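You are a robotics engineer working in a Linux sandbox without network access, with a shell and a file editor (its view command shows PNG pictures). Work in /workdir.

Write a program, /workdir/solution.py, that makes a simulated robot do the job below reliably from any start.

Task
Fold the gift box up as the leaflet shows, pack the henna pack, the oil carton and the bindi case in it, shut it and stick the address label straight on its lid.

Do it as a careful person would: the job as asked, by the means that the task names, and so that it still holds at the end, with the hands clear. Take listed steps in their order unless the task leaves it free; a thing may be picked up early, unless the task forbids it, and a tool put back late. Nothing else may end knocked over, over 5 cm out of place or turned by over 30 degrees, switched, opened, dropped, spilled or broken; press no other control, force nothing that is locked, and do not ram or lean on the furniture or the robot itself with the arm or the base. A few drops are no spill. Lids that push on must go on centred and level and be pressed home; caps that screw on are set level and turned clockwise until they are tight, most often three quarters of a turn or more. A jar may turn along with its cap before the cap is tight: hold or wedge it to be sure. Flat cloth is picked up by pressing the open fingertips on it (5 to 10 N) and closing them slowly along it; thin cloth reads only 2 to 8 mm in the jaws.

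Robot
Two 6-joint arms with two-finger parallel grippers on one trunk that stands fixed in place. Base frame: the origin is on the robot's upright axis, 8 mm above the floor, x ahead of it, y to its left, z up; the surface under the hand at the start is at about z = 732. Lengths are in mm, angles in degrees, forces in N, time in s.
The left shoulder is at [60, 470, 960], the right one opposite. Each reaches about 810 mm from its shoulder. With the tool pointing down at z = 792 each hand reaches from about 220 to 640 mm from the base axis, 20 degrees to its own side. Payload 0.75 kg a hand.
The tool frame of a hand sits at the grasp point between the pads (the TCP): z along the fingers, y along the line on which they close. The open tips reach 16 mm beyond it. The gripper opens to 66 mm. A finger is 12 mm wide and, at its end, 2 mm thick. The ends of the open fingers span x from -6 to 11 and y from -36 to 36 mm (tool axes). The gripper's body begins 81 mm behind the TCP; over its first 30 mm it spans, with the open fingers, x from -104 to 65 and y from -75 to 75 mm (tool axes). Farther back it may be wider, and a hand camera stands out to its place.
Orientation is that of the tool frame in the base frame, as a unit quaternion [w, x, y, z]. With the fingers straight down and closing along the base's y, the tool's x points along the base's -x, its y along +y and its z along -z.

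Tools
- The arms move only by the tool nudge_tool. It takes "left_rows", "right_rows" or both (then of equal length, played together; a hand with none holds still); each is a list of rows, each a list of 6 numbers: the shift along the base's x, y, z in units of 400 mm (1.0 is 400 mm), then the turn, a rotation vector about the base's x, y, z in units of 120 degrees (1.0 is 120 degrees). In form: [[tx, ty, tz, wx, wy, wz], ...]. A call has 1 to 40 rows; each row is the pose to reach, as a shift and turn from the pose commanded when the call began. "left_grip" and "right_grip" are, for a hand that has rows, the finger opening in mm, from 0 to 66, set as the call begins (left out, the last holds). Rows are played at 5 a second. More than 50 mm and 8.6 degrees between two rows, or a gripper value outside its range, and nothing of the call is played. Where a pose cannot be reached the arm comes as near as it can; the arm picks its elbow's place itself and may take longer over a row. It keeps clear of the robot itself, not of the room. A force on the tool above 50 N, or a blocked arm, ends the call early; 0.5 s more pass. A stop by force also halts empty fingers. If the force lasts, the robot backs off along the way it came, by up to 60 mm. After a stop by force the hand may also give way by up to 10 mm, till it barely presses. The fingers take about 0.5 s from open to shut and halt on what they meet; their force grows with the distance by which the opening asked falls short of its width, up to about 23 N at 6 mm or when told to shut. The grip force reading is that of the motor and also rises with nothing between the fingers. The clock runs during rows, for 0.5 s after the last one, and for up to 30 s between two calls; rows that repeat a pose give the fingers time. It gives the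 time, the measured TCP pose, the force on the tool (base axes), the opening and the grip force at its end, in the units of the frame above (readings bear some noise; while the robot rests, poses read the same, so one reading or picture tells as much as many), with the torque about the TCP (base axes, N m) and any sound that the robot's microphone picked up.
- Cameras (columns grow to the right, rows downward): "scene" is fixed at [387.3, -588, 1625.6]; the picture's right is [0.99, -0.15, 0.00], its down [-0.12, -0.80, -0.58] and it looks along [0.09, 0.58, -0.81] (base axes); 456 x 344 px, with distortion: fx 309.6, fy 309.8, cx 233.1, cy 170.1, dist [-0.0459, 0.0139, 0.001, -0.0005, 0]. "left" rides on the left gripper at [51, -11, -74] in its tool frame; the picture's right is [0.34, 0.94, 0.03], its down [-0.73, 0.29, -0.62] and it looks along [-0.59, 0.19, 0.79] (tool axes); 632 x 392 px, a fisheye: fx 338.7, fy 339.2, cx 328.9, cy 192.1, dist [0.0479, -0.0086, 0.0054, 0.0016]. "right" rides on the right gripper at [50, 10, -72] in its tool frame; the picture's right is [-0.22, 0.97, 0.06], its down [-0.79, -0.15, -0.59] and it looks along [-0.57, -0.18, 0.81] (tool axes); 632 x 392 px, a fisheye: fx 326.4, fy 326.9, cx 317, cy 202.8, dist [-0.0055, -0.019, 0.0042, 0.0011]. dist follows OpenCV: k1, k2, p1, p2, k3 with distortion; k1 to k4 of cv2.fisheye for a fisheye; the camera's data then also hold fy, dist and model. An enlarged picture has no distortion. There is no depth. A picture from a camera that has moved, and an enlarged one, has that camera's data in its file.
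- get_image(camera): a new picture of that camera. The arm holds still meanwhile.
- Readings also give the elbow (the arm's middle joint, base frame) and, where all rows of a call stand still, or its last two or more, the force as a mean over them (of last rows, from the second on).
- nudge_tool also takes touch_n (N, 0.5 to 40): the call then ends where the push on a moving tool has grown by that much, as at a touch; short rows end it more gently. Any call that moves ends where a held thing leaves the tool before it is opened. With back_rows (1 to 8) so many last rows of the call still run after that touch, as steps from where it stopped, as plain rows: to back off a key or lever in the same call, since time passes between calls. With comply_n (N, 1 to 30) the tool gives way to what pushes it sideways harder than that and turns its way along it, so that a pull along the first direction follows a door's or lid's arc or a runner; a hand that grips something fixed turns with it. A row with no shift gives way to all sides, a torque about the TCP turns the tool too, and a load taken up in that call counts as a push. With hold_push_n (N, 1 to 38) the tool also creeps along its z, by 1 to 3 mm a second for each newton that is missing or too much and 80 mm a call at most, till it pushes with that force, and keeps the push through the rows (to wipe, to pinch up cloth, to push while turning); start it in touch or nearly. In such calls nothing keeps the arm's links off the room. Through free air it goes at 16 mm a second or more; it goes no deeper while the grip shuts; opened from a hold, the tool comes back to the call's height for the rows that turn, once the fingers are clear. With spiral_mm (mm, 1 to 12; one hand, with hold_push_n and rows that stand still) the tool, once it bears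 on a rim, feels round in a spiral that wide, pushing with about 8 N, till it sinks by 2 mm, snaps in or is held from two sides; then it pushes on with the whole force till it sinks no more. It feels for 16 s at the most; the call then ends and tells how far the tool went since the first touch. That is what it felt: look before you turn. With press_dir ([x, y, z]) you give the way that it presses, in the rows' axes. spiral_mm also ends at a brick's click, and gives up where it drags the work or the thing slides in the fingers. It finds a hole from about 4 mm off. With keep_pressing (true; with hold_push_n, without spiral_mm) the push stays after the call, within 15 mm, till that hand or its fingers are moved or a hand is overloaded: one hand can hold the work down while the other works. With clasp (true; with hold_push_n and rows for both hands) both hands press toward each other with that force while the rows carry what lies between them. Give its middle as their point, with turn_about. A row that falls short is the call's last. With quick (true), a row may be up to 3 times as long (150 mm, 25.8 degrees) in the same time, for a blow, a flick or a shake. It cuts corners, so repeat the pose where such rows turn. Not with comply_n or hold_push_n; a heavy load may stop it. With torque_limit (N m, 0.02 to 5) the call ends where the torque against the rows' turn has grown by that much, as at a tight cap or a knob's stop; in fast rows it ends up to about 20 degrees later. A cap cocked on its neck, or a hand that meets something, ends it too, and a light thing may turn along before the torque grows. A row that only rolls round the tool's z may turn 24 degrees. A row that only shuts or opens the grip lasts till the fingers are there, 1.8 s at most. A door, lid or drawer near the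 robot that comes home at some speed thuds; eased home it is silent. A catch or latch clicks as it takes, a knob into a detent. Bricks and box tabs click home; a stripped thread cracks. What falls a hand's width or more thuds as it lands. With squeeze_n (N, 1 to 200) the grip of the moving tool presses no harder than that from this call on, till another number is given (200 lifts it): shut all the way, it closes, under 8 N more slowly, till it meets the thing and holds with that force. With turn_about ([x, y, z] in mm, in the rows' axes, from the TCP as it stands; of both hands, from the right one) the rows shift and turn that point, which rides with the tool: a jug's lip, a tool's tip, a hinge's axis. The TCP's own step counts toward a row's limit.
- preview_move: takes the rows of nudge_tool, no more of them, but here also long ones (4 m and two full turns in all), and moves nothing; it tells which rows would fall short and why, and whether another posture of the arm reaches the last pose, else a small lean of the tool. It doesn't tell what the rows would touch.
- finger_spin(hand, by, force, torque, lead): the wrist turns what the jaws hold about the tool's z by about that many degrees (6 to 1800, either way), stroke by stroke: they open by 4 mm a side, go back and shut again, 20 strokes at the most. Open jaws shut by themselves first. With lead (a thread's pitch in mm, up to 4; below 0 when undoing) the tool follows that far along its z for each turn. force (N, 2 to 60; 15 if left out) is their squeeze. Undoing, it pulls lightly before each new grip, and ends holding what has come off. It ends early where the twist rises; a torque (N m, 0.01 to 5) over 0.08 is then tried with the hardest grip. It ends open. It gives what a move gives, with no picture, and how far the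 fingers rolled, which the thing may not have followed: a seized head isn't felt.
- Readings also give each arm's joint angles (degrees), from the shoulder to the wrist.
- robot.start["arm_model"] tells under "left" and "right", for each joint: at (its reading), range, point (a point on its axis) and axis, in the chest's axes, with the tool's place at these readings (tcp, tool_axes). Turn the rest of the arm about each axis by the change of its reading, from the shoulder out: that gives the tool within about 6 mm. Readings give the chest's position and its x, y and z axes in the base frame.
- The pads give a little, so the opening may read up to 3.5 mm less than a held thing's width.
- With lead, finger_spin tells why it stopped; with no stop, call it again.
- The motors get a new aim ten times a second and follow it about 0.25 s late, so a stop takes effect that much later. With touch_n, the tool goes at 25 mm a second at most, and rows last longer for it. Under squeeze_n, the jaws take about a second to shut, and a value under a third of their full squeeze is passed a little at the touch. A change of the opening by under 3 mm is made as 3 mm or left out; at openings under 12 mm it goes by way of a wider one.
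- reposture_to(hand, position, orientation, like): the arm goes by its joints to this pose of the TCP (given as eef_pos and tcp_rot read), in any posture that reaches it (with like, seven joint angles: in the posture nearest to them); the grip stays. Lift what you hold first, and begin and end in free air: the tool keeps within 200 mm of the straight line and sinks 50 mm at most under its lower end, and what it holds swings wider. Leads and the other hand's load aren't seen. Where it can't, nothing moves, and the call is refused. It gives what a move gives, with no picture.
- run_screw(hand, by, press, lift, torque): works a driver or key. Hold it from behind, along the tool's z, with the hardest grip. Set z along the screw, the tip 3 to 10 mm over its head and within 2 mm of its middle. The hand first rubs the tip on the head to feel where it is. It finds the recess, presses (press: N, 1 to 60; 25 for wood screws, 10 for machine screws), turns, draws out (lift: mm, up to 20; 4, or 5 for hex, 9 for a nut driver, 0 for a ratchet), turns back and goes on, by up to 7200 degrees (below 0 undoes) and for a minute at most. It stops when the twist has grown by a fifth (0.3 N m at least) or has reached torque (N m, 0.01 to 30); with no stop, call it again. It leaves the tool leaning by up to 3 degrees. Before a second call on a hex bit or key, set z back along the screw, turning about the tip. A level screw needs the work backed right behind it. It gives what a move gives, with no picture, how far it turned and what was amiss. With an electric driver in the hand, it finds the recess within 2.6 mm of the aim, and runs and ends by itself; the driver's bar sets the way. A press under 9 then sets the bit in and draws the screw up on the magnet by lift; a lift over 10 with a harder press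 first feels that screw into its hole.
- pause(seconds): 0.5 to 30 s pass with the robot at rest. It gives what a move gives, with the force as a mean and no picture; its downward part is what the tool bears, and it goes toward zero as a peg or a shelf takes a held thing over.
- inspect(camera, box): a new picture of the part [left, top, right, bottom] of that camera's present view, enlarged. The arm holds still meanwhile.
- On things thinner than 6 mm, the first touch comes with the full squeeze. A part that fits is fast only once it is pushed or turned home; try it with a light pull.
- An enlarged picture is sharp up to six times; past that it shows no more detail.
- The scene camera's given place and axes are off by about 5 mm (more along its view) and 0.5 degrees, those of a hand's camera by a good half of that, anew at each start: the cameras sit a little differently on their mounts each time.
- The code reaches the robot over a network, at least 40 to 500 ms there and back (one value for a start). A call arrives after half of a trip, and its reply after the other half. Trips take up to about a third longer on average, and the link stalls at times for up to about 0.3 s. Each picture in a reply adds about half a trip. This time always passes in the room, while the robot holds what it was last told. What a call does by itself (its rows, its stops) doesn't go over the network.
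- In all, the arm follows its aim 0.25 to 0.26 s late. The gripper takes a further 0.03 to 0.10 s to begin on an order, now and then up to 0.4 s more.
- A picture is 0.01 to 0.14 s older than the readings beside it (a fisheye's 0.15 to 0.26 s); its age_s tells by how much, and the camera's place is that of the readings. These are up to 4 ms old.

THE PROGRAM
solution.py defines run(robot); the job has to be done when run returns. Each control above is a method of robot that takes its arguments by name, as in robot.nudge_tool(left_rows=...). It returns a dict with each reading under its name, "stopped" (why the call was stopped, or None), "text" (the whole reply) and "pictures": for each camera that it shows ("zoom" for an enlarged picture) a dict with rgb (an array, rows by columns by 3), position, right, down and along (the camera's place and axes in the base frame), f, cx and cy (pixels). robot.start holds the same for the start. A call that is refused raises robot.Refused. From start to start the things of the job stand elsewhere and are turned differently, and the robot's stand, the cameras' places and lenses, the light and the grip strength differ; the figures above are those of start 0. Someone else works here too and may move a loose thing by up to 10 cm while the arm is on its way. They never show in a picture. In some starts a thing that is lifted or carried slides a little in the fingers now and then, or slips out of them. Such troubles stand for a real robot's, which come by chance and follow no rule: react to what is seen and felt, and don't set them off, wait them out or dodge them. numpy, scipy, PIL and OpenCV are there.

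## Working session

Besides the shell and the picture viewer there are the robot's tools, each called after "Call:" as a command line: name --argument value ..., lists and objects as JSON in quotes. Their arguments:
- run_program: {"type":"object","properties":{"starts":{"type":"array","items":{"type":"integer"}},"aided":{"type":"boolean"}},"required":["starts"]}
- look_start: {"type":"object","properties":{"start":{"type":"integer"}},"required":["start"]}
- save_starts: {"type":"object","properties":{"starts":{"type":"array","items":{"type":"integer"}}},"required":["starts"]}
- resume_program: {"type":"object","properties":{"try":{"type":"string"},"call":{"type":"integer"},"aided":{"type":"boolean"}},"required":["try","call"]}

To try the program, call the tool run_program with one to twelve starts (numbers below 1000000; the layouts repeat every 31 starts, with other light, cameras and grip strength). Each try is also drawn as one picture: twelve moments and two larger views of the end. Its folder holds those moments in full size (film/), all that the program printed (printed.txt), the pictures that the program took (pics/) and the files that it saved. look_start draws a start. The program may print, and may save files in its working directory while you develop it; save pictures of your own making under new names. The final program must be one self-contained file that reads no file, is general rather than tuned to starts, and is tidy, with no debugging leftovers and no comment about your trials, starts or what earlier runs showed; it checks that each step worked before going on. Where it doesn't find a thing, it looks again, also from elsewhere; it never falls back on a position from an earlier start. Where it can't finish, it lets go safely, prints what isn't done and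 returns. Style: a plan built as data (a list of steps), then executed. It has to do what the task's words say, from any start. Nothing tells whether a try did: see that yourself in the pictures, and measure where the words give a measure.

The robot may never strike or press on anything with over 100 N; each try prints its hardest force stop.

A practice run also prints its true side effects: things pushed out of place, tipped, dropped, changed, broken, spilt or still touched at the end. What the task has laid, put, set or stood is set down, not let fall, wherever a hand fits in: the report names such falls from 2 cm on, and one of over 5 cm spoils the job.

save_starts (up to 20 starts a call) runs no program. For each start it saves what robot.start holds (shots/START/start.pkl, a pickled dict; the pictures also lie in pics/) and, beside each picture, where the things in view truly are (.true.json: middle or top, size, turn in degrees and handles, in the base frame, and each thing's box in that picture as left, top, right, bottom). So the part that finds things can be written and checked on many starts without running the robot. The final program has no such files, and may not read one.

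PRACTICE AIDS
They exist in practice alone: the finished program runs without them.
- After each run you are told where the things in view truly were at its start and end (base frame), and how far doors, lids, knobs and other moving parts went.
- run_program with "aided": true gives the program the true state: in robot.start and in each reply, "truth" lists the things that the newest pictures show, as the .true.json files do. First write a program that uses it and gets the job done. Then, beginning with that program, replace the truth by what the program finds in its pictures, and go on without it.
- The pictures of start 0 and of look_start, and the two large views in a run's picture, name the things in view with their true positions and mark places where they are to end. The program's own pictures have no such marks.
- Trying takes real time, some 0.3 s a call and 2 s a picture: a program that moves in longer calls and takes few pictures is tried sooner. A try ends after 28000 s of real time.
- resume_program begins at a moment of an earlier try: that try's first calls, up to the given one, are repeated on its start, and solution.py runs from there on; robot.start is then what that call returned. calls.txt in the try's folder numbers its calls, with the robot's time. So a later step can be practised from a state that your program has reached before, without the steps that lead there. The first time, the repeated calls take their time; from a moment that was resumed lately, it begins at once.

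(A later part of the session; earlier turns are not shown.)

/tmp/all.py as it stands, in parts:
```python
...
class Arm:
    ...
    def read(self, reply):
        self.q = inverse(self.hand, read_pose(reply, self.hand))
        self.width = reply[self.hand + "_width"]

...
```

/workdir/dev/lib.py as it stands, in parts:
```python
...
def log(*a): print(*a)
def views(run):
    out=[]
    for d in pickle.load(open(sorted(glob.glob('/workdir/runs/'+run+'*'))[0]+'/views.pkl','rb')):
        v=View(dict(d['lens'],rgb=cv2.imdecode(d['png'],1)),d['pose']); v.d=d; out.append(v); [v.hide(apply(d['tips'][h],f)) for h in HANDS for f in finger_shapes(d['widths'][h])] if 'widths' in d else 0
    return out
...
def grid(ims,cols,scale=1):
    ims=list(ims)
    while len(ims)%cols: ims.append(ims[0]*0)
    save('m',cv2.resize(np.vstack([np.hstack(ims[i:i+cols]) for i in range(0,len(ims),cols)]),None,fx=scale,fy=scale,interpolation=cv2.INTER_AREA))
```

Call:
run_program --starts '[12,14,18,19,32,33,34,44]' --aided true

```text
start 12: the program ran to its end; ended at 1611 s after 631 calls; force stops 0; side effects: none; picture: runs/085_start12/film.png
truly, at the start (base frame, mm): gift box middle [324.0, -16.0, 744.0], turned -91.0 degrees; henna pack middle [565.0, 366.0, 758.0], turned 132.0 degrees; gift box inside top [328.0, -16.0, 745.0], turned -91.0 degrees; oil carton middle [484.0, 341.0, 762.0], turned -70.0 degrees; bindi case middle [451.0, 245.0, 758.0], turned -143.0 degrees; address label middle [367.0, -391.0, 818.0], turned -120.0 degrees; gift box right outer wall middle [322.0, -131.0, 744.0], turned to -0.0 degrees (shut 90.0, open 0.0); gift box right back ear middle [399.0, -124.0, 744.0], turned to 0.0 degrees (shut 90.0, open 0.0); gift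 box right wall top middle [322.0, -160.0, 744.0], turned to -0.0 degrees (shut 90.0, open 0.0); gift box back wall middle [402.0, -17.0, 744.0], turned to -0.0 degrees (shut 90.0, open 0.0); gift box right front ear middle [246.0, -122.0, 744.0], turned to -0.0 degrees (shut 90.0, open 0.0); gift box right inner wall middle [321.0, -189.0, 744.0], turned to -0.0 degrees (shut 90.0, open 0.0); gift box front wall middle [246.0, -15.0, 744.0], turned to 0.0 degrees (shut 90.0, open 0.0); gift box left inner wall middle [326.0, 158.0, 744.0], turned to -0.0 degrees (shut 90.0, open 0.0); gift box right lid wing middle [478.0, -114.0, 744.0], turned to 0.0 degrees (shut 90.0, open 0.0); gift box left wall top middle [326.0, 129.0, 744.0], turned to -0.0 degrees (shut 90.0, open 0.0)
truly, at the end (base frame, mm): address label middle [380.0, 3.0, 796.0], turned -91.0 degrees; label feeder middle [405.0, -413.0, 780.0], turned -120.0 degrees; gift board middle [501.0, 317.0, 746.0], turned -43.0 degrees; gift box right wall top middle [375.0, -83.0, 797.0], turned to 93.7 degrees (shut 90.0, open 0.0); gift box left wall top middle [380.0, 87.0, 797.0], turned to 86.6 degrees (shut 90.0, open 0.0); gift box right outer wall middle [375.0, -86.0, 771.0], turned to 89.5 degrees (shut 90.0, open 0.0); gift box left outer wall middle [380.0, 91.0, 771.0], turned to 89.5 degrees (shut 90.0, open 0.0); gift box right front ear middle [346.0, -82.0, 769.0], turned to 89.4 degrees (shut 90.0, open 0.0); gift box right inner wall middle [375.0, -79.0, 771.0], turned to 85.5 degrees (shut 90.0, open 0.0); gift box right lid wing middle [376.0, -75.0, 775.0], turned to 88.8 degrees (shut 90.0, open 0.0); gift box left inner wall middle [380.0, 83.0, 772.0], turned to 92.6 degrees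 (shut 90.0, open 0.0); gift box lid middle [378.0, 2.0, 795.0], turned to 91.5 degrees (shut 90.0, open 0.0)
truly, parts that move: gift box right outer wall turns from 90 (shut) to 0 (open) degrees: -0 at the start, -0 to 91.2 on the way, 89.5 at the end; gift box right back ear turns from 90 (shut) to 0 (open) degrees: 0 at the start, -1 to 152.4 on the way, 89.4 at the end; gift box right wall top turns from 90 (shut) to 0 (open) degrees: -0 at the start, -0.3 to 98.8 on the way, 93.7 at the end; gift box back wall turns from 90 (shut) to 0 (open) degrees: -0 at the start, -0 to 109.2 on the way, 91.1 at the end; gift box right front ear turns from 90 (shut) to 0 (open) degrees: -0 at the start, -3.5 to 155.9 on the way, 89.4 at the end; gift box right inner wall turns from 90 (shut) to 0 (open) degrees: -0 at the start, -0.1 to 111.3 on the way, 85.5 at the end; gift box front wall turns from 90 (shut) to 0 (open) degrees: 0 at the start, 0 to 136.3 on the way, 89.3 at the end; gift box left inner wall turns from 90 (shut) to 0 (open) degrees: -0 at the start, -0 to 112.3 on the way, 92.6 at the end
OK

start 14: the program ran to its end; ended at 1376 s after 639 calls; force stops 0; side effects: none; picture: runs/085_start14/film.png
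truly, at the start (base frame, mm): gift box middle [341.0, -29.0, 750.0], turned -71.0 degrees; henna pack middle [282.0, 467.0, 766.0], turned 71.0 degrees; gift box inside top [345.0, -28.0, 752.0], turned -71.0 degrees; oil carton middle [354.0, 431.0, 768.0], turned -33.0 degrees; bindi case middle [417.0, 366.0, 764.0], turned -45.0 degrees; address label middle [436.0, -293.0, 824.0], turned -54.0 degrees; gift box back wall middle [415.0, -4.0, 750.0], turned to -0.0 degrees (shut 90.0, open 0.0); gift box front wall middle [267.0, -54.0, 750.0], turned to 0.0 degrees (shut 90.0, open 0.0); gift box left outer wall middle [304.0, 80.0, 750.0], turned to -0.0 degrees (shut 90.0, open 0.0); gift box right outer wall middle [378.0, -138.0, 750.0], turned to -0.0 degrees (shut 90.0, open 0.0); gift box left back ear middle [379.0, 97.0, 750.0], turned to 0.0 degrees (shut 90.0, open 0.0); gift box right back ear middle [448.0, -106.0, 750.0], turned to 0.0 degrees (shut 90.0, open 0.0); gift box left front ear middle [234.0, 48.0, 750.0], turned to -0.0 degrees (shut 90.0, open 0.0); gift box right front ear middle [303.0, -155.0, 750.0], turned to -0.0 degrees (shut 90.0, open 0.0); gift box lid middle [487.0, 21.0, 750.0], turned to -0.0 degrees (shut 90.0, open 0.0); gift box left wall top middle [294.0, 108.0, 750.0], turned to -0.0 degrees (shut 90.0, open 0.0)
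truly, at the end (base frame, mm): address label middle [388.0, 39.0, 803.0], turned -88.0 degrees; gift board middle [358.0, 420.0, 753.0], turned 58.0 degrees; label feeder middle [471.0, -268.0, 786.0], turned -54.0 degrees; gift box left wall top middle [383.0, 125.0, 804.0], turned to 85.9 degrees (shut 90.0, open 0.0); gift box left outer wall middle [383.0, 128.0, 777.0], turned to 89.5 degrees (shut 90.0, open 0.0); gift box left inner wall middle [383.0, 121.0, 778.0], turned to 93.3 degrees (shut 90.0, open 0.0); gift box left lid wing middle [384.0, 117.0, 782.0], turned to 88.8 degrees (shut 90.0, open 0.0); gift box right wall top middle [389.0, -45.0, 803.0], turned to 94.6 degrees (shut 90.0, open 0.0); gift box right outer wall middle [390.0, -48.0, 777.0], turned to 89.5 degrees (shut 90.0, open 0.0); gift box lid middle [387.0, 40.0, 801.0], turned to 91.5 degrees (shut 90.0, open 0.0); gift box right inner wall middle [389.0, -41.0, 777.0], turned to 84.6 degrees (shut 90.0, open 0.0); gift box right lid wing middle [390.0, -37.0, 782.0], turned to 88.8 degrees (shut 90.0, open 0.0); gift box front wall middle [334.0, 38.0, 777.0], turned to 89.3 degrees (shut 90.0, open 0.0); gift box tuck flap middle [337.0, 38.0, 776.0], turned to 88.0 degrees (shut 90.0, open 0.0); gift box back wall middle [437.0, 42.0, 777.0], turned to 91.2 degrees (shut 90.0, open 0.0)
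truly, parts that move: gift box back wall turns from 90 (shut) to 0 (open) degrees: -0 at the start, -0 to 110.2 on the way, 91.2 at the end; gift box front wall turns from 90 (shut) to 0 (open) degrees: 0 at the start, 0 to 137.4 on the way, 89.3 at the end; gift box left outer wall turns from 90 (shut) to 0 (open) degrees: -0 at the start, -0 to 90.6 on the way, 89.5 at the end; gift box right outer wall turns from 90 (shut) to 0 (open) degrees: -0 at the start, -0.1 to 92 on the way, 89.5 at the end; gift box left back ear turns from 90 (shut) to 0 (open) degrees: 0 at the start, -1 to 157.1 on the way, 89.4 at the end; gift box right back ear turns from 90 (shut) to 0 (open) degrees: 0 at the start, -5.7 to 150.2 on the way, 89.4 at the end; gift box left front ear turns from 90 (shut) to 0 (open) degrees: -0 at the start, -5.7 to 156.4 on the way, 89.4 at the end; gift box right front ear turns from 90 (shut) to 0 (open) degrees: -0 at the start, -5.7 to 162.4 on the way, 89.5 at the end
OK

start 18: the program ran to its end; ended at 1418 s after 644 calls; force stops 0; side effects: none; picture: runs/085_start18/film.png
truly, at the start (base frame, mm): gift box middle [299.0, 14.0, 740.0], turned -89.0 degrees; henna pack middle [297.0, 433.0, 755.0], turned 36.0 degrees; gift box inside top [303.0, 14.0, 742.0], turned -89.0 degrees; oil carton middle [356.0, 362.0, 758.0], turned 63.0 degrees; bindi case middle [405.0, 316.0, 754.0], turned 154.0 degrees; address label middle [413.0, -299.0, 814.0], turned -68.0 degrees; gift board middle [345.0, 367.0, 743.0], turned 42.0 degrees; gift box back wall middle [377.0, 15.0, 740.0], turned to -0.0 degrees (shut 90.0, open 0.0); gift box right back ear middle [376.0, -92.0, 740.0], turned to 0.0 degrees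 (shut 90.0, open 0.0); gift box right outer wall middle [300.0, -101.0, 740.0], turned to -0.0 degrees (shut 90.0, open 0.0); gift box lid middle [453.0, 16.0, 740.0], turned to -0.0 degrees (shut 90.0, open 0.0); gift box right lid wing middle [455.0, -80.0, 740.0], turned to 0.0 degrees (shut 90.0, open 0.0); gift box right wall top middle [300.0, -131.0, 740.0], turned to -0.0 degrees (shut 90.0, open 0.0); gift box right inner wall middle [300.0, -160.0, 740.0], turned to 0.0 degrees (shut 90.0, open 0.0); gift box front wall middle [221.0, 14.0, 740.0], turned to 0.0 degrees (shut 90.0, open 0.0); gift box right front ear middle [223.0, -94.0, 740.0], turned to -0.0 degrees (shut 90.0, open 0.0)
truly, at the end (base frame, mm): address label middle [394.0, 5.0, 793.0], turned -90.0 degrees; gift board middle [345.0, 367.0, 743.0], turned 42.0 degrees; label feeder middle [454.0, -283.0, 776.0], turned -68.0 degrees; gift box left wall top middle [387.0, 92.0, 794.0], turned to 84.5 degrees (shut 90.0, open 0.0); gift box right wall top middle [389.0, -79.0, 793.0], turned to 94.8 degrees (shut 90.0, open 0.0); gift box left front ear middle [358.0, 91.0, 766.0], turned to 89.4 degrees (shut 90.0, open 0.0); gift box left outer wall middle [387.0, 95.0, 767.0], turned to 89.5 degrees (shut 90.0, open 0.0); gift box right outer wall middle [389.0, -82.0, 767.0], turned to 89.5 degrees (shut 90.0, open 0.0); gift box left inner wall middle [387.0, 88.0, 768.0], turned to 94.6 degrees (shut 90.0, open 0.0); gift box right inner wall middle [389.0, -75.0, 767.0], turned to 84.4 degrees (shut 90.0, open 0.0); gift box right lid wing middle [390.0, -71.0, 772.0], turned to 88.8 degrees (shut 90.0, open 0.0); gift box lid middle [389.0, 7.0, 791.0], turned to 91.5 degrees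 (shut 90.0, open 0.0)
truly, parts that move: gift box back wall turns from 90 (shut) to 0 (open) degrees: -0 at the start, -0 to 110.5 on the way, 91.1 at the end; gift box right back ear turns from 90 (shut) to 0 (open) degrees: 0 at the start, -4.4 to 151.6 on the way, 89.4 at the end; gift box right outer wall turns from 90 (shut) to 0 (open) degrees: -0 at the start, -0.2 to 91.6 on the way, 89.5 at the end; gift box lid turns from 90 (shut) to 0 (open) degrees: -0 at the start, -1.9 to 91.5 on the way, 91.5 at the end; gift box right lid wing turns from 90 (shut) to 0 (open) degrees: 0 at the start, -17.6 to 144.1 on the way, 88.8 at the end; gift box right wall top turns from 90 (shut) to 0 (open) degrees: -0 at the start, -0.5 to 99 on the way, 94.8 at the end; gift box right inner wall turns from 90 (shut) to 0 (open) degrees: 0 at the start, 0 to 112.4 on the way, 84.4 at the end; gift box front wall turns from 90 (shut) to 0 (open) degrees: 0 at the start, 0 to 135.2 on the way, 89.3 at the end
OK

start 19: the program ran to its end; ended at 1519 s after 627 calls; force stops 0; side effects: none; picture: runs/085_start19/film.png
truly, at the start (base frame, mm): gift box middle [324.0, -14.0, 744.0], turned -90.0 degrees; henna pack middle [424.0, 311.0, 759.0], turned -28.0 degrees; gift box inside top [328.0, -14.0, 746.0], turned -90.0 degrees; oil carton middle [490.0, 350.0, 761.0], turned 65.0 degrees; bindi case middle [550.0, 411.0, 758.0], turned -161.0 degrees; address label middle [443.0, -379.0, 818.0], turned -67.0 degrees; gift box back wall middle [402.0, -13.0, 744.0], turned to -0.0 degrees (shut 90.0, open 0.0); gift box right outer wall middle [325.0, -129.0, 744.0], turned to -0.0 degrees (shut 90.0, open 0.0); gift box right back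 ear middle [402.0, -121.0, 744.0], turned to 0.0 degrees (shut 90.0, open 0.0); gift box front wall middle [246.0, -14.0, 744.0], turned to 0.0 degrees (shut 90.0, open 0.0); gift box right wall top middle [325.0, -159.0, 744.0], turned to -0.0 degrees (shut 90.0, open 0.0); gift box right front ear middle [248.0, -122.0, 744.0], turned to -0.0 degrees (shut 90.0, open 0.0); gift box left inner wall middle [323.0, 160.0, 744.0], turned to -0.0 degrees (shut 90.0, open 0.0); gift box right inner wall middle [325.0, -188.0, 744.0], turned to 0.0 degrees (shut 90.0, open 0.0); gift board middle [500.0, 348.0, 747.0], turned 128.0 degrees; gift box lid middle [479.0, -13.0, 744.0], turned to -0.0 degrees (shut 90.0, open 0.0)
truly, at the end (base frame, mm): address label middle [380.0, -9.0, 797.0], turned -90.0 degrees; label feeder middle [483.0, -362.0, 780.0], turned -67.0 degrees; gift board middle [500.0, 348.0, 747.0], turned 128.0 degrees; gift box right wall top middle [376.0, -92.0, 798.0], turned to 83.2 degrees (shut 90.0, open 0.0); gift box left wall top middle [377.0, 78.0, 798.0], turned to 83.0 degrees (shut 90.0, open 0.0); gift box right outer wall middle [376.0, -96.0, 771.0], turned to 89.5 degrees (shut 90.0, open 0.0); gift box right front ear middle [346.0, -92.0, 770.0], turned to 89.4 degrees (shut 90.0, open 0.0); gift box right inner wall middle [376.0, -89.0, 773.0], turned to 96.0 degrees (shut 90.0, open 0.0); gift box right lid wing middle [377.0, -85.0, 776.0], turned to 88.8 degrees (shut 90.0, open 0.0); gift box left outer wall middle [377.0, 81.0, 771.0], turned to 89.5 degrees (shut 90.0, open 0.0); gift box left inner wall middle [377.0, 74.0, 773.0], turned to 96.2 degrees (shut 90.0, open 0.0); gift box lid middle [377.0, -7.0, 795.0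], turned to 91.5 degrees (shut 90.0, open 0.0)
truly, parts that move: gift box back wall turns from 90 (shut) to 0 (open) degrees: -0 at the start, -0 to 110.7 on the way, 91.2 at the end; gift box right outer wall turns from 90 (shut) to 0 (open) degrees: -0 at the start, -0.8 to 91.4 on the way, 89.5 at the end; gift box right back ear turns from 90 (shut) to 0 (open) degrees: 0 at the start, -1.1 to 149.4 on the way, 89.4 at the end; gift box front wall turns from 90 (shut) to 0 (open) degrees: 0 at the start, 0 to 137.7 on the way, 89.3 at the end; gift box right wall top turns from 90 (shut) to 0 (open) degrees: -0 at the start, -0 to 99.1 on the way, 83.2 at the end; gift box right front ear turns from 90 (shut) to 0 (open) degrees: -0 at the start, -6.3 to 162.3 on the way, 89.4 at the end; gift box left inner wall turns from 90 (shut) to 0 (open) degrees: -0 at the start, -0 to 111.5 on the way, 96.2 at the end; gift box right inner wall turns from 90 (shut) to 0 (open) degrees: 0 at the start, 0 to 111.7 on the way, 96 at the end
OK

start 32: the program ran to its end; ended at 1520 s after 686 calls; force stops 0; side effects: none; picture: runs/085_start32/film.png
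truly, at the start (base frame, mm): gift box middle [384.0, 35.0, 745.0], turned -93.0 degrees; henna pack middle [612.0, 349.0, 759.0], turned 135.0 degrees; gift box inside top [388.0, 34.0, 746.0], turned -93.0 degrees; oil carton middle [575.0, 295.0, 761.0], turned 101.0 degrees; bindi case middle [511.0, 272.0, 759.0], turned 57.0 degrees; address label middle [411.0, -401.0, 818.0], turned -70.0 degrees; gift box left inner wall middle [394.0, 208.0, 745.0], turned to -0.0 degrees (shut 90.0, open 0.0); gift box left wall top middle [392.0, 179.0, 745.0], turned to -0.0 degrees (shut 90.0, open 0.0); gift box left outer wall middle [390.0, 149.0, 745.0], turned to -0.0 degrees (shut 90.0, open 0.0); gift box left back ear middle [466.0, 137.0, 745.0], turned to 0.0 degrees (shut 90.0, open 0.0); gift box left front ear middle [313.0, 146.0, 745.0], turned to -0.0 degrees (shut 90.0, open 0.0); gift board middle [562.0, 313.0, 747.0], turned -58.0 degrees; gift box right front ear middle [301.0, -68.0, 745.0], turned to -0.0 degrees (shut 90.0, open 0.0); gift box left lid wing middle [544.0, 122.0, 745.0], turned to 0.0 degrees (shut 90.0, open 0.0); gift box right outer wall middle [377.0, -80.0, 745.0], turned to -0.0 degrees (shut 90.0, open 0.0); gift box right wall top middle [376.0, -110.0, 745.0], turned to -0.0 degrees (shut 90.0, open 0.0)
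truly, at the end (base frame, mm): address label middle [385.0, -3.0, 797.0], turned -92.0 degrees; label feeder middle [452.0, -387.0, 781.0], turned -70.0 degrees; gift board middle [562.0, 313.0, 747.0], turned -58.0 degrees; gift box right wall top middle [377.0, -87.0, 798.0], turned to 85.5 degrees (shut 90.0, open 0.0); gift box left wall top middle [384.0, 84.0, 798.0], turned to 80.7 degrees (shut 90.0, open 0.0); gift box right outer wall middle [377.0, -90.0, 771.0], turned to 89.5 degrees (shut 90.0, open 0.0); gift box left front ear middle [354.0, 85.0, 770.0], turned to 89.4 degrees (shut 90.0, open 0.0); gift box left outer wall middle [384.0, 87.0, 771.0], turned to 89.5 degrees (shut 90.0, open 0.0); gift box right inner wall middle [377.0, -83.0, 772.0], turned to 93.7 degrees (shut 90.0, open 0.0); gift box right lid wing middle [378.0, -79.0, 776.0], turned to 89.9 degrees (shut 90.0, open 0.0); gift box left inner wall middle [384.0, 80.0, 773.0], turned to 98.4 degrees (shut 90.0, open 0.0); gift box left lid wing middle [384.0, 76.0, 776.0], turned to 88.8 degrees (shut 90.0, open 0.0); gift box lid middle [381.0, -2.0, 795.0], turned to 91.5 degrees (shut 90.0, open 0.0)
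truly, parts that move: gift box left inner wall turns from 90 (shut) to 0 (open) degrees: -0 at the start, -0 to 110 on the way, 98.4 at the end; gift box left wall top turns from 90 (shut) to 0 (open) degrees: -0 at the start, -0.5 to 98.8 on the way, 80.7 at the end; gift box left outer wall turns from 90 (shut) to 0 (open) degrees: -0 at the start, -0.1 to 90.5 on the way, 89.5 at the end; gift box left back ear turns from 90 (shut) to 0 (open) degrees: 0 at the start, -3.7 to 150.3 on the way, 89.5 at the end; gift box left front ear turns from 90 (shut) to 0 (open) degrees: -0 at the start, -6.5 to 162.6 on the way, 89.4 at the end; gift box right front ear turns from 90 (shut) to 0 (open) degrees: -0 at the start, -6.5 to 155 on the way, 89.4 at the end; gift box left lid wing turns from 90 (shut) to 0 (open) degrees: 0 at the start, -20.9 to 144.2 on the way, 88.8 at the end; gift box right outer wall turns from 90 (shut) to 0 (open) degrees: -0 at the start, -0 to 91.8 on the way, 89.5 at the end
OK

start 33: the program ran to its end; ended at 1518 s after 640 calls; force stops 0; side effects: none; picture: runs/085_start33/film.png
truly, at the start (base frame, mm): gift box middle [312.0, -44.0, 734.0], turned -92.0 degrees; henna pack middle [542.0, 218.0, 749.0], turned 53.0 degrees; gift box inside top [316.0, -44.0, 736.0], turned -92.0 degrees; oil carton middle [458.0, 249.0, 752.0], turned 137.0 degrees; bindi case middle [383.0, 272.0, 748.0], turned -21.0 degrees; address label middle [319.0, -390.0, 808.0], turned -98.0 degrees; gift box right outer wall middle [308.0, -159.0, 734.0], turned to -0.0 degrees (shut 90.0, open 0.0); gift box right back ear middle [385.0, -154.0, 734.0], turned to 0.0 degrees (shut 90.0, open 0.0); gift box right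 wall top middle [307.0, -189.0, 734.0], turned to -0.0 degrees (shut 90.0, open 0.0); gift box back wall middle [391.0, -47.0, 734.0], turned to -0.0 degrees (shut 90.0, open 0.0); gift board middle [457.0, 234.0, 737.0], turned -110.0 degrees; gift box left inner wall middle [319.0, 129.0, 734.0], turned to -0.0 degrees (shut 90.0, open 0.0); gift box right inner wall middle [306.0, -218.0, 734.0], turned to -0.0 degrees (shut 90.0, open 0.0); gift box right front ear middle [232.0, -149.0, 734.0], turned to -0.0 degrees (shut 90.0, open 0.0); gift box left wall top middle [318.0, 100.0, 734.0], turned to -0.0 degrees (shut 90.0, open 0.0); gift box front wall middle [235.0, -42.0, 734.0], turned to 0.0 degrees (shut 90.0, open 0.0)
truly, at the end (base frame, mm): gift box middle [388.0, -3.0, 734.0], turned -89.0 degrees; address label middle [392.0, -3.0, 787.0], turned -90.0 degrees; label feeder middle [363.0, -396.0, 770.0], turned -98.0 degrees; gift board middle [457.0, 235.0, 737.0], turned -110.0 degrees; gift box right wall top middle [390.0, -88.0, 788.0], turned to 85.2 degrees (shut 90.0, open 0.0); gift box left wall top middle [387.0, 82.0, 788.0], turned to 83.6 degrees (shut 90.0, open 0.0); gift box right outer wall middle [390.0, -92.0, 761.0], turned to 89.5 degrees (shut 90.0, open 0.0); gift box right inner wall middle [390.0, -84.0, 762.0], turned to 94.0 degrees (shut 90.0, open 0.0); gift box left outer wall middle [387.0, 86.0, 761.0], turned to 89.5 degrees (shut 90.0, open 0.0); gift box right lid wing middle [390.0, -80.0, 766.0], turned to 88.8 degrees (shut 90.0, open 0.0); gift box left inner wall middle [387.0, 78.0, 762.0], turned to 95.6 degrees (shut 90.0, open 0.0); gift box lid middle [389.0, -3.0, 785.0], turned to 91.5 degrees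 (shut 90.0, open 0.0)
truly, parts that move: gift box right outer wall turns from 90 (shut) to 0 (open) degrees: -0 at the start, -0.1 to 91.3 on the way, 89.5 at the end; gift box right back ear turns from 90 (shut) to 0 (open) degrees: 0 at the start, -1 to 157.4 on the way, 89.4 at the end; gift box right wall top turns from 90 (shut) to 0 (open) degrees: -0 at the start, -0 to 98.3 on the way, 85.2 at the end; gift box back wall turns from 90 (shut) to 0 (open) degrees: -0 at the start, -0 to 108.1 on the way, 91.2 at the end; gift box left inner wall turns from 90 (shut) to 0 (open) degrees: -0 at the start, -0 to 111.2 on the way, 95.6 at the end; gift box right inner wall turns from 90 (shut) to 0 (open) degrees: -0 at the start, -0 to 112.6 on the way, 94 at the end; gift box right front ear turns from 90 (shut) to 0 (open) degrees: -0 at the start, -6.5 to 153.1 on the way, 89.4 at the end; gift box left wall top turns from 90 (shut) to 0 (open) degrees: -0 at the start, -0.6 to 98.7 on the way, 83.6 at the end
OK

start 34: the program ran to its end; ended at 1485 s after 659 calls; force stops 0; side effects: none; picture: runs/085_start34/film.png
truly, at the start (base frame, mm): gift box middle [294.0, -52.0, 746.0], turned -97.0 degrees; henna pack middle [625.0, 145.0, 761.0], turned -146.0 degrees; gift box inside top [298.0, -52.0, 748.0], turned -97.0 degrees; oil carton middle [584.0, 219.0, 764.0], turned 1.0 degrees; bindi case middle [530.0, 274.0, 760.0], turned -108.0 degrees; address label middle [296.0, -378.0, 820.0], turned -118.0 degrees; gift box right back ear middle [358.0, -167.0, 746.0], turned to 0.0 degrees (shut 90.0, open 0.0); gift box back wall middle [372.0, -61.0, 746.0], turned to -0.0 degrees (shut 90.0, open 0.0); gift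 box right outer wall middle [281.0, -166.0, 746.0], turned to -0.0 degrees (shut 90.0, open 0.0); gift box left inner wall middle [314.0, 121.0, 746.0], turned to -0.0 degrees (shut 90.0, open 0.0); gift box right wall top middle [277.0, -196.0, 746.0], turned to -0.0 degrees (shut 90.0, open 0.0); gift box right lid wing middle [437.0, -166.0, 746.0], turned to 0.0 degrees (shut 90.0, open 0.0); gift box left wall top middle [311.0, 92.0, 746.0], turned to -0.0 degrees (shut 90.0, open 0.0); gift box lid middle [448.0, -70.0, 746.0], turned to -0.0 degrees (shut 90.0, open 0.0); gift box right inner wall middle [274.0, -225.0, 746.0], turned to -0.0 degrees (shut 90.0, open 0.0); gift box right front ear middle [206.0, -150.0, 746.0], turned to -0.0 degrees (shut 90.0, open 0.0)
truly, at the end (base frame, mm): gift box middle [393.0, -1.0, 746.0], turned -93.0 degrees; address label middle [395.0, -1.0, 799.0], turned -94.0 degrees; label feeder middle [335.0, -399.0, 782.0], turned -118.0 degrees; gift box right wall top middle [388.0, -87.0, 800.0], turned to 81.5 degrees (shut 90.0, open 0.0); gift box left wall top middle [398.0, 84.0, 800.0], turned to 83.4 degrees (shut 90.0, open 0.0); gift box right outer wall middle [388.0, -90.0, 773.0], turned to 89.5 degrees (shut 90.0, open 0.0); gift box left outer wall middle [398.0, 87.0, 773.0], turned to 89.5 degrees (shut 90.0, open 0.0); gift box right front ear middle [359.0, -85.0, 772.0], turned to 89.4 degrees (shut 90.0, open 0.0); gift box right inner wall middle [388.0, -83.0, 775.0], turned to 97.7 degrees (shut 90.0, open 0.0); gift box left inner wall middle [398.0, 80.0, 774.0], turned to 95.7 degrees (shut 90.0, open 0.0); gift box right lid wing middle [389.0, -79.0, 778.0], turned to 88.8 degrees (shut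 90.0, open 0.0); gift box left lid wing middle [398.0, 76.0, 778.0], turned to 88.8 degrees (shut 90.0, open 0.0); gift board middle [582.0, 211.0, 749.0], turned -150.0 degrees; gift box lid middle [394.0, -2.0, 797.0], turned to 91.5 degrees (shut 90.0, open 0.0); gift box front wall middle [341.0, 1.0, 772.0], turned to 89.3 degrees (shut 90.0, open 0.0); gift box tuck flap middle [344.0, 1.0, 772.0], turned to 88.0 degrees (shut 90.0, open 0.0)
truly, parts that move: gift box right back ear turns from 90 (shut) to 0 (open) degrees: 0 at the start, -1 to 151.3 on the way, 89.5 at the end; gift box back wall turns from 90 (shut) to 0 (open) degrees: -0 at the start, -0 to 109.9 on the way, 91.2 at the end; gift box right outer wall turns from 90 (shut) to 0 (open) degrees: -0 at the start, -1 to 91 on the way, 89.5 at the end; gift box left inner wall turns from 90 (shut) to 0 (open) degrees: -0 at the start, -0 to 111.4 on the way, 95.7 at the end; gift box right wall top turns from 90 (shut) to 0 (open) degrees: -0 at the start, -0 to 94.8 on the way, 81.5 at the end; gift box right lid wing turns from 90 (shut) to 0 (open) degrees: 0 at the start, -0.2 to 146.1 on the way, 88.8 at the end; gift box left wall top turns from 90 (shut) to 0 (open) degrees: -0 at the start, -0.5 to 98.5 on the way, 83.4 at the end; gift box lid turns from 90 (shut) to 0 (open) degrees: -0 at the start, -2.9 to 91.5 on the way, 91.5 at the end
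OK

start 44: the program ran to its end; ended at 1670 s after 731 calls; force stops 0; side effects: bk bindis broken; picture: runs/085_start44/film.png
truly, at the start (base frame, mm): gift box middle [376.0, -114.0, 750.0], turned -100.0 degrees; henna pack middle [558.0, 292.0, 764.0], turned 127.0 degrees; gift box inside top [379.0, -115.0, 751.0], turned -100.0 degrees; oil carton middle [492.0, 243.0, 767.0], turned -151.0 degrees; bindi case middle [403.0, 224.0, 763.0], turned -34.0 degrees; address label middle [387.0, -433.0, 823.0], turned -126.0 degrees; gift box right outer wall middle [355.0, -227.0, 750.0], turned to -0.0 degrees (shut 90.0, open 0.0); gift box right wall top middle [350.0, -257.0, 750.0], turned to -0.0 degrees (shut 90.0, open 0.0); gift box right back ear middle [432.0, -233.0, 750.0], turned to 0.0 degrees (shut 90.0, open 0.0); gift box right front ear middle [281.0, -206.0, 750.0], turned to -0.0 degrees (shut 90.0, open 0.0); gift box right inner wall middle [345.0, -285.0, 750.0], turned to -0.0 degrees (shut 90.0, open 0.0); gift box back wall middle [452.0, -128.0, 750.0], turned to -0.0 degrees (shut 90.0, open 0.0); gift box front wall middle [299.0, -101.0, 750.0], turned to 0.0 degrees (shut 90.0, open 0.0); gift box right lid wing middle [511.0, -236.0, 750.0], turned to 0.0 degrees (shut 90.0, open 0.0); gift box lid middle [528.0, -142.0, 750.0], turned to -0.0 degrees (shut 90.0, open 0.0); gift box left outer wall middle [396.0, -1.0, 750.0], turned to -0.0 degrees (shut 90.0, open 0.0)
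truly, at the end (base frame, mm): 
truly, parts that move: gift box right outer wall turns from 90 (shut) to 0 (open) degrees: -0 at the start, -0 to 90.8 on the way, 89.5 at the end; gift box right wall top turns from 90 (shut) to 0 (open) degrees: -0 at the start, -0 to 98.8 on the way, 85.7 at the end; gift box right back ear turns from 90 (shut) to 0 (open) degrees: 0 at the start, -1.1 to 152.1 on the way, 89.4 at the end; gift box right front ear turns from 90 (shut) to 0 (open) degrees: -0 at the start, -2.3 to 151.9 on the way, 89.4 at the end; gift box right inner wall turns from 90 (shut) to 0 (open) degrees: -0 at the start, -0 to 112.3 on the way, 93.5 at the end; gift box back wall turns from 90 (shut) to 0 (open) degrees: -0 at the start, -0 to 109.8 on the way, 91.1 at the end; gift box front wall turns from 90 (shut) to 0 (open) degrees: 0 at the start, 0 to 135.5 on the way, 89.3 at the end; gift box right lid wing turns from 90 (shut) to 0 (open) degrees: 0 at the start, -0.2 to 145.6 on the way, 88.8 at the end
Trouble at 'peel the label off its feeder': the address label is nowhere to be seen.
Trouble at 'peel the label off its feeder': the address label is nowhere to be seen.
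FAILED 25 its check failed
```

```bash
cd /workdir && ./S 085; ./V 085_start44 17 19 150 | head -70
```

```text
== 085_start12 s27 call 628 t 1602 cpu 61
== 085_start14 s27 call 635 t 1365 cpu 62
CHECK FAILED make room to fold
== 085_start18 s27 call 641 t 1412 cpu 62
== 085_start19 s27 call 624 t 1511 cpu 61
== 085_start32 s27 call 683 t 1513 cpu 65
CHECK FAILED make room to fold
CHECK FAILED make room to fold
CHECK FAILED raise the front wall
== 085_start33 s27 call 637 t 1510 cpu 62
== 085_start34 s27 call 656 t 1478 cpu 66
CHECK FAILED make room to fold
== 085_start44 s25 call 593 t 1387 cpu 59
CHECK FAILED peel the label off its feeder
CHECK FAILED peel the label off its feeder
CHECK FAILED peel the label off its feeder
FAILED 25 Traceback (most recent call last):
17:51
#### 17 pack the henna pack
  place [375.     5.   750.06] 0 cost 0 now 1
#379 R [-15 -270 150] e[-0.8 -0 2 ] F[4 3 -0] w66 |  
  match henna pack [0.69 0.61 0.29 0.24] [555.74 294.77 766.62] [118.57  29.4   17.12]
  found henna pack err [5.  1.9 1.1] -0.1 [-6.4 -0.6  0.1]
#397 L [175 294 90] e[0.7 -0.2 -3.2] F[-5 2 1] w66 |  
#398 L [175 294 53] e[0.6 0.7 -4.1] F[-1 -0 1] w66 |  
  hover [-0.66 -0.12 -0.  ] 0.7162162162162162
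#400 L [175 294 43] e[0.4 1 -3 ] F[0 0 1] w51 |  
#401 L [175 294 13] e[-0.7 1.4 -2.6] F[-0 -0 2] w51 |  
#402 L [175 294 13] e[-0.8 1.8 -4.7] F[4 -2 6] w29 |  
#403 L [175 294 93] e[-0.1 1 0 ] F[1 -0 -2] w29 |  
#404 L [-30 185 101] e[-1.7 -2.1 1.6] F[3 -4 -2] w29 |  
  watch 120 of 121
#406 L [13 0 50] e[0.9 2.2 -4.4] F[-2 5 1] w29 |  
#407 L [29 0 19] e[0.6 0.3 -3.1] F[-3 7 1] w29 | box[379,1,750] 
#408 L [29 0 19] e[0.9 0.3 -2.9] F[-0 1 1] w37 |  
#409 L [13 0 50] e[0.6 2.2 -0.5] F[4 -7 -3] w37 |  
#410 L [-30 185 100] e[-0.8 -2.6 1 ] F[3 -5 -2] w37 |  
  seen [377.   3.] -0.8 err [-3.1  1.4] -0.6 lid 4/-0 Lw 0/-4 Lt 90/85 Li 90/95 Rt 90/86
  packed henna pack [0.29 0.33 0.74]
== checkpoint s18 call 418 t 932 cpu 41 box[379, 1, 750] y0 t0 F=89? B=89? Lfe=90 Lbe=89? Lo=90 Lt=85 Li=95 Lw=-4 Rfe=89 Rbe=89? Ro=90 Rt=86 Ri=94
#### 18 pack the oil carton
  place [375.     5.   750.06] 0 cost 0 now 1
#419 R [-15 -270 150] e[-3.1 2.7 3.3] F[4 2 -1] w66 |  
  match oil carton [1.   0.73 0.84 0.57] [489.96 244.76 768.4 ] [71.58 24.1  20.69]
  found oil carton err [ 2.9 -3.4 -0.2] 0.1 [-1.4 -0.9 -1.3]
#437 L [110 243 90] e[0.7 -0.8 -3.8] F[-2 1 1] w66 |  
#438 L [110 243 53] e[-0.4 -0.3 -3.3] F[0 0 2] w66 |  
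  hover [-0.12 -0.49  0.  ] 0.8695652173913043
#440 L [110 243 43] e[-1.1 -0.6 -3 ] F[1 -0 2] w45 |  
#441 L [110 243 13] e[-1.6 -0.5 -4 ] F[0 1 2] w45 |  
#442 L [110 243 13] e[-2.7 0.7 -6.2] F[-0 1 3] w24 |  
#443 L [110 243 93] e[-0.9 -0.9 0.2] F[-1 0 -3] w24 |  
#444 L [-30 185 100] e[0.4 -1.2 1.1] F[4 -3 -2] w24 |  
  watch 127 of 130
#446 L [-9 -34 49] e[-1.4 6 -7 ] F[-5 8 0] w24 |  
#447 L [-2 -34 14] e[-1.1 0.3 -3.4] F[-4 8 0] w24 |  
#448 L [-2 -34 14] e[0.4 -0.6 -3.3] F[-2 2 5] w34 | box[375,1,750] lid=-4 
#449 L [-9 -34 49] e[-0.6 1.3 1.1] F[5 -9 -2] w35 | box[376,2,750] lid=-2 
#450 L [-30 185 100] e[2.1 -1.7 3.4] F[3 -3 -1] w35 | Lfe=89 
  seen [376.   4.] -0.2 err [-1.7  1.4] 0.0 lid 3/-2 Lw 0/-4 Lt 90/85 Li 90/95 Rt 90/86
  packed oil carton [0.97 0.63 0.88]
== checkpoint s19 call 458 t 1017 cpu 43 box[376, 2, 750] y0 t0 F=89? B=89? lid=-2? Lfe=89 Lbe=89? Lo=90 Lt=85 Li=95 Lw=-4 Rfe=89 Rbe=89? Ro=90 Rt=86 
#### 19 pack the bindi case
  place [375.     5.   750.06] 0 cost 0 now 0
#459 R [-15 -270 150] e[-1 0.8 0.7] F[4 3 -1] w66 |  
  match bindi case [1.   0.55 0.24 0.34] [401.25 224.45 764.57] [51.86 42.37 13.02]
  found bindi case err [-2.9 -0.8  0. ] 0.2 [-0.1  0.4 -2. ]
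#477 L [25 221 90] e[2 -1.2 2.5] F[2 -1 -2] w66 |  
#478 L [25 221 53] e[-0.1 2 -4.7] F[1 1 2] w66 |  
  hover [ 0.05 -0.1  -0.  ] 1.0
#480 L [25 221 43] e[-1 1.4 -3.8] F[1 1 2] w66 |  
#481 L [25 221 13] e[-1 1.8 -3.2] F[1 0 2] w66 |  
#482 L [25 221 13] e[-1.8 1.1 -4.5] F[0 -0 2] w39 |  
#483 L [25 221 93] e[0.9 -0.1 -1.2] F[1 -0 -4] w37 |  ['heard: crack']
#484 L [-17 193 98] e[0 0.2 2 ] F[3 -5 -2] w37 |  
#485 L [-30 185 100] e[0.3 0.7 1.2] F[3 -3 -2] w37 |  
  watch 121 of 128
#487 L [-19 34 49] e[-2 1.9 -3.9] F[-0 0 1] w37 |  
#488 L [-13 38 14] e[-1.1 1.1 -3.9] F[-5 6 1] w37 |  
#489 L [-13 38 14] e[-0.7 0.4 -3.9] F[-3 2 1] w43 | box[376,1,750] 
#490 L [-19 34 49] e[-0 -0.2 -1.3] F[1 -0 -3] w43 |  
#491 L [-30 185 100] e[1.9 -2.8 2.4] F[3 -3 -2] w43 |  
  seen [375.   3.] -0.1 err [-1.8  1.4] 0.1 lid 3/-2 Lw 0/-4 Lt 90/85 Li 90/95 Rt 90/86
  packed bindi case [0.07 0.68 0.1 ]
== checkpoint s20 call 499 t 1110 cpu 47 box[376, 1, 750] y0 t0 F=89? B=89? lid=-2? Lfe=89 Lbe=89? Lo=90 Lt=85 Li=95? Lw=-4 Rfe=89 Rbe=89 Ro=90 Rt=86 
```

```bash
cd /workdir && ./V 085_start44 25 25 150 | head -40
```

```text
#### 25 peel the label off its feeder
#594 L [-89 368 250] e[-0.2 -0.5 1.7] F[3 -1 1] w66 | box[386,3,750] B=91 Lw=89 Rbe=89 
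#595 R [-20 -389 250] e[-0.5 1 2.3] F[3 1 1] w66 |  
  match address label [0.99] [ 385.75 -432.23  826.35] [78.05 55.33  0.2 ]
  found address label err [-1.  -0.4  1.8] 0.2 [0.  0.3 0.2]
#602 R [44 -431 120] e[0.1 -0.6 2.6] F[4 2 -1] w66 |  
#603 R [31 -427 116] e[0.5 -0.7 2.7] F[4 2 -1] w66 |  
#604 R [31 -427 76] e[-1.3 0.8 0.7] F[1 1 1] w66 |  
#605 R [48 -438 93] e[-1.3 1.5 1.8] F[-1 2 -3] w66 |  
#606 R [39 -433 91] e[0.7 0.3 2.7] F[4 1 -2] w44 |  
#607 R [30 -427 88] e[1.1 -0.1 2.2] F[5 0 -1] w22 |  
#608 R [21 -422 85] e[0 -0.9 2.6] F[5 0 0] w0 |  
#609 R [52 -440 177] e[-1.8 -0.3 1.5] F[1 1 -3] w0 |  
#610 R [0 -0 156] e[-2.2 -1.9 1.5] F[-2 -7 0] w0 |  
#611 R [0 -0 110] e[-2.3 0.3 1.9] F[0 0 2] w0 |  
#612 L [45 105 140] e[0.1 1.9 -4.3] F[-7 4 1] w66 |  
#614 L [90 85 150] e[0.3 0 -3.4] F[-9 6 -0] w66 |  
#616 L [-15 175 125] e[0.9 -1 1.3] F[4 -1 -2] w66 |  
  in hand [0.34 0.88] [ 4.77  2.8  -0.  ] [-0.    1.62 -0.6 ]
CHECK FAILED peel the label off its feeder
#617 L [-89 368 250] e[-0.8 -1 2.4] F[5 -1 0] w66 |  
#618 R [-20 -389 250] e[-1.2 0.4 1.8] F[4 3 1] w0 |  
  match address label [0.38] [ 454.27 -459.53  823.56] [78.   54.96  0.2 ]
  match address label [0.46] [ 424.29 -420.17  825.23] [78.01 54.97  0.2 ]
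  match address label [0.39] [ 455.31 -459.78  822.4 ] [78.   55.01  0.2 ]
  match address label [0.47] [ 386.76 -471.21  821.52] [77.99 55.03  0.2 ]
  match address label [0.46] [ 344.58 -416.76  815.5 ] [70.21 57.1   0.2 ]
  match address label [0.33] [ 356.89 -453.7   822.53] [78.   54.79  0.2 ]
TROUBLE Traceback (most recent call last):
<run_path>.Failed: the address label is nowhere to be seen
#661 L [-90 368 256] e[-1.1 0.5 2.3] F[1 1 -3] w66 |  
#662 L [-90 368 257] e[-1.1 0.5 1.3] F[0 1 -4] w66 |  
#663 L [-91 368 298] e[-1.7 0.6 2 ] F[-0 -1 -3] w66 |  
#664 R [-70 -436 165] e[-1.3 -1.2 -2.2] F[-1 -3 -1] w66 |  
#665 R [-71 -436 166] e[-1.7 -0.9 -0.4] F[0 -0 -2] w66 |  
#666 R [-83 -427 205] e[0.7 -1.9 0.6] F[-0 -1 -2] w66 |  
#667 R [0 -0 165] e[-0.1 -0.2 1.7] F[-2 -6 0] w66 |  
#668 R [0 -0 110] e[-1.4 -0.1 2.6] F[0 1 2] w66 |  
#669 L [45 105 140] e[-2.9 -2.5 -5.4] F[-5 3 0] w66 |  
#671 L [90 85 150] e[-1.1 0 -2.4] F[-9 6 -1] w66 |  
```

```bash
cd /workdir && cat > dev/grips.py <<'E'
import glob,pickle,numpy as np,sys,re
for d in sorted(glob.glob('runs/'+sys.argv[1]+'*')):
    R=pickle.load(open(d+'/rec.pkl','rb'))
    cp={int(m[0]):int(m[1]) for m in re.findall(r'checkpoint s(\d+) call (\d+)',open(d+'/log.txt').read())}
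    T={}; s='%-12s max %.0f'%(d[5:],max(r['o']['left_gripper_force'] for r in R))
    for r in R: T.update({t['name']:t for t in r['o'].get('truth') or []})
    for k,n in ((17,'henna pack'),(18,'oil carton'),(19,'bindi case')):
        if k not in cp: continue
        rs=[r for r in R if cp[k]<r['call']<cp.get(k+1,9999) and r['o']['left_gripper_force']>3][:3]
        s+=' | %.0f: '%sorted(T[n]['size'])[1]+' '.join('%.1f/%.1f'%(r['o']['left_width'],r['o']['left_gripper_force']) for r in rs)
    print(s)
E
python3 dev/grips.py 08[25]
cat > /tmp/t4.py <<'E'
exec(open('/workdir/dev/lib.py').read())
V=views('085_start44'); W=views('085_start12')
vs=[v for v in V if 612<v.d['call']<616]+[v for v in V if 478<v.d['call']<480]+[v for v in V if 485<v.d['call']<487]
grid([v.rgb[::-1,::-1] for v in vs],2)
E
python3 /tmp/t4.py
```

```text
082_start0   max 24 | 30: 29.2/8.4 29.2/8.4 29.2/8.8 | 23: 22.4/8.3 22.4/7.8 22.4/8.2 | 42: 41.5/7.1 41.5/7.3 41.5/7.1
082_start10  max 34 | 30: 29.3/8.5 29.3/8.7 29.3/8.9 | 25: 24.5/8.1 24.5/7.7 24.5/7.8 | 40: 39.1/7.4 39.1/7.6 39.1/7.4
082_start11  max 34 | 30: 29.2/6.2 29.2/6.0 29.2/6.1 | 24: 23.4/7.2 23.4/7.5 23.4/7.8 | 42: 41.0/7.7 41.0/7.1 41.0/7.7
082_start15  max 32 | 30: 29.2/8.1 29.2/8.1 29.2/8.2 | 24: 23.1/6.0 23.1/5.8 23.1/5.9 | 41: 39.8/4.8 39.8/5.5 39.8/5.5
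082_start16  max 34 | 30: 29.1/8.7 29.1/8.7 29.1/8.5 | 25: 23.9/6.8 23.9/6.3 23.9/6.9 | 41: 39.4/8.2 39.4/8.2 39.4/8.0
082_start3   max 34 | 30: 31.7/8.0 31.7/7.4 31.7/6.9
082_start5   max 28 | 30: 29.4/7.8 29.4/8.5 29.4/7.8 | 24: 23.6/7.3 23.6/7.4 23.6/7.1 | 40: 39.1/7.5 39.1/6.8 39.1/6.9
082_start6   max 23 | 30: 29.3/8.0 29.3/8.0 29.3/7.8 | 24: 23.1/7.5 23.1/7.5 23.1/7.2 | 40: 38.9/7.7 38.9/7.9 38.9/8.7
082_start7   max 29 | 30: 29.4/7.1 29.4/7.4 29.4/6.8 | 25: 23.9/7.3 23.9/8.0 23.9/7.0 | 41: 40.6/8.0 40.6/8.0 40.6/7.7
082_start8   max 34 | 30: 29.6/7.8 29.6/7.8 29.6/7.4 | 22: 21.7/8.5 21.7/8.6 21.7/8.8 | 40: 39.0/8.5 39.0/8.0 39.0/8.6
085_start12  max 24 | 30: 29.0/7.9 29.0/8.3 29.0/8.1 | 26: 24.9/8.5 24.9/8.8 24.9/8.4 | 38: 36.2/8.2 36.2/7.8 36.2/7.6
085_start14  max 28 | 30: 29.4/7.8 29.4/7.6 29.4/8.0 | 25: 24.6/7.2 24.6/7.2 24.6/7.0 | 41: 39.8/7.2 39.8/7.0 39.8/7.6
085_start18  max 29 | 30: 29.3/7.6 29.3/7.5 29.3/8.1 | 24: 23.0/7.5 23.0/7.0 23.0/7.0 | 39: 38.1/7.0 38.1/7.4 38.1/8.1
085_start19  max 34 | 30: 29.4/9.1 29.4/9.5 29.4/9.6 | 22: 21.9/5.7 21.9/5.6 21.9/6.4 | 43: 41.9/8.2 41.9/8.3 41.9/8.0
085_start32  max 24 | 30: 29.3/7.5 29.3/7.3 29.3/6.5 | 22: 21.8/6.8 21.8/7.1 21.8/7.2 | 43: 41.7/7.3 41.7/7.2 41.7/7.1
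085_start33  max 32 | 30: 29.4/6.9 29.4/7.2 29.4/6.9 | 23: 22.5/6.8 22.5/7.2 22.5/6.4 | 40: 39.6/6.2 39.6/6.5 39.6/6.7
085_start34  max 33 | 30: 31.6/6.5 31.6/6.2 31.6/6.1 | 24: 23.2/8.0 23.2/8.2 23.2/8.4 | 42: 41.2/7.2 41.2/6.6 41.2/7.7
085_start44  max 22 | 30: 28.9/7.4 28.9/7.9 28.9/7.6 | 25: 23.9/8.1 23.8/8.1 23.8/8.1 | 42: 38.6/8.1 37.3/7.6 37.3/7.1
```

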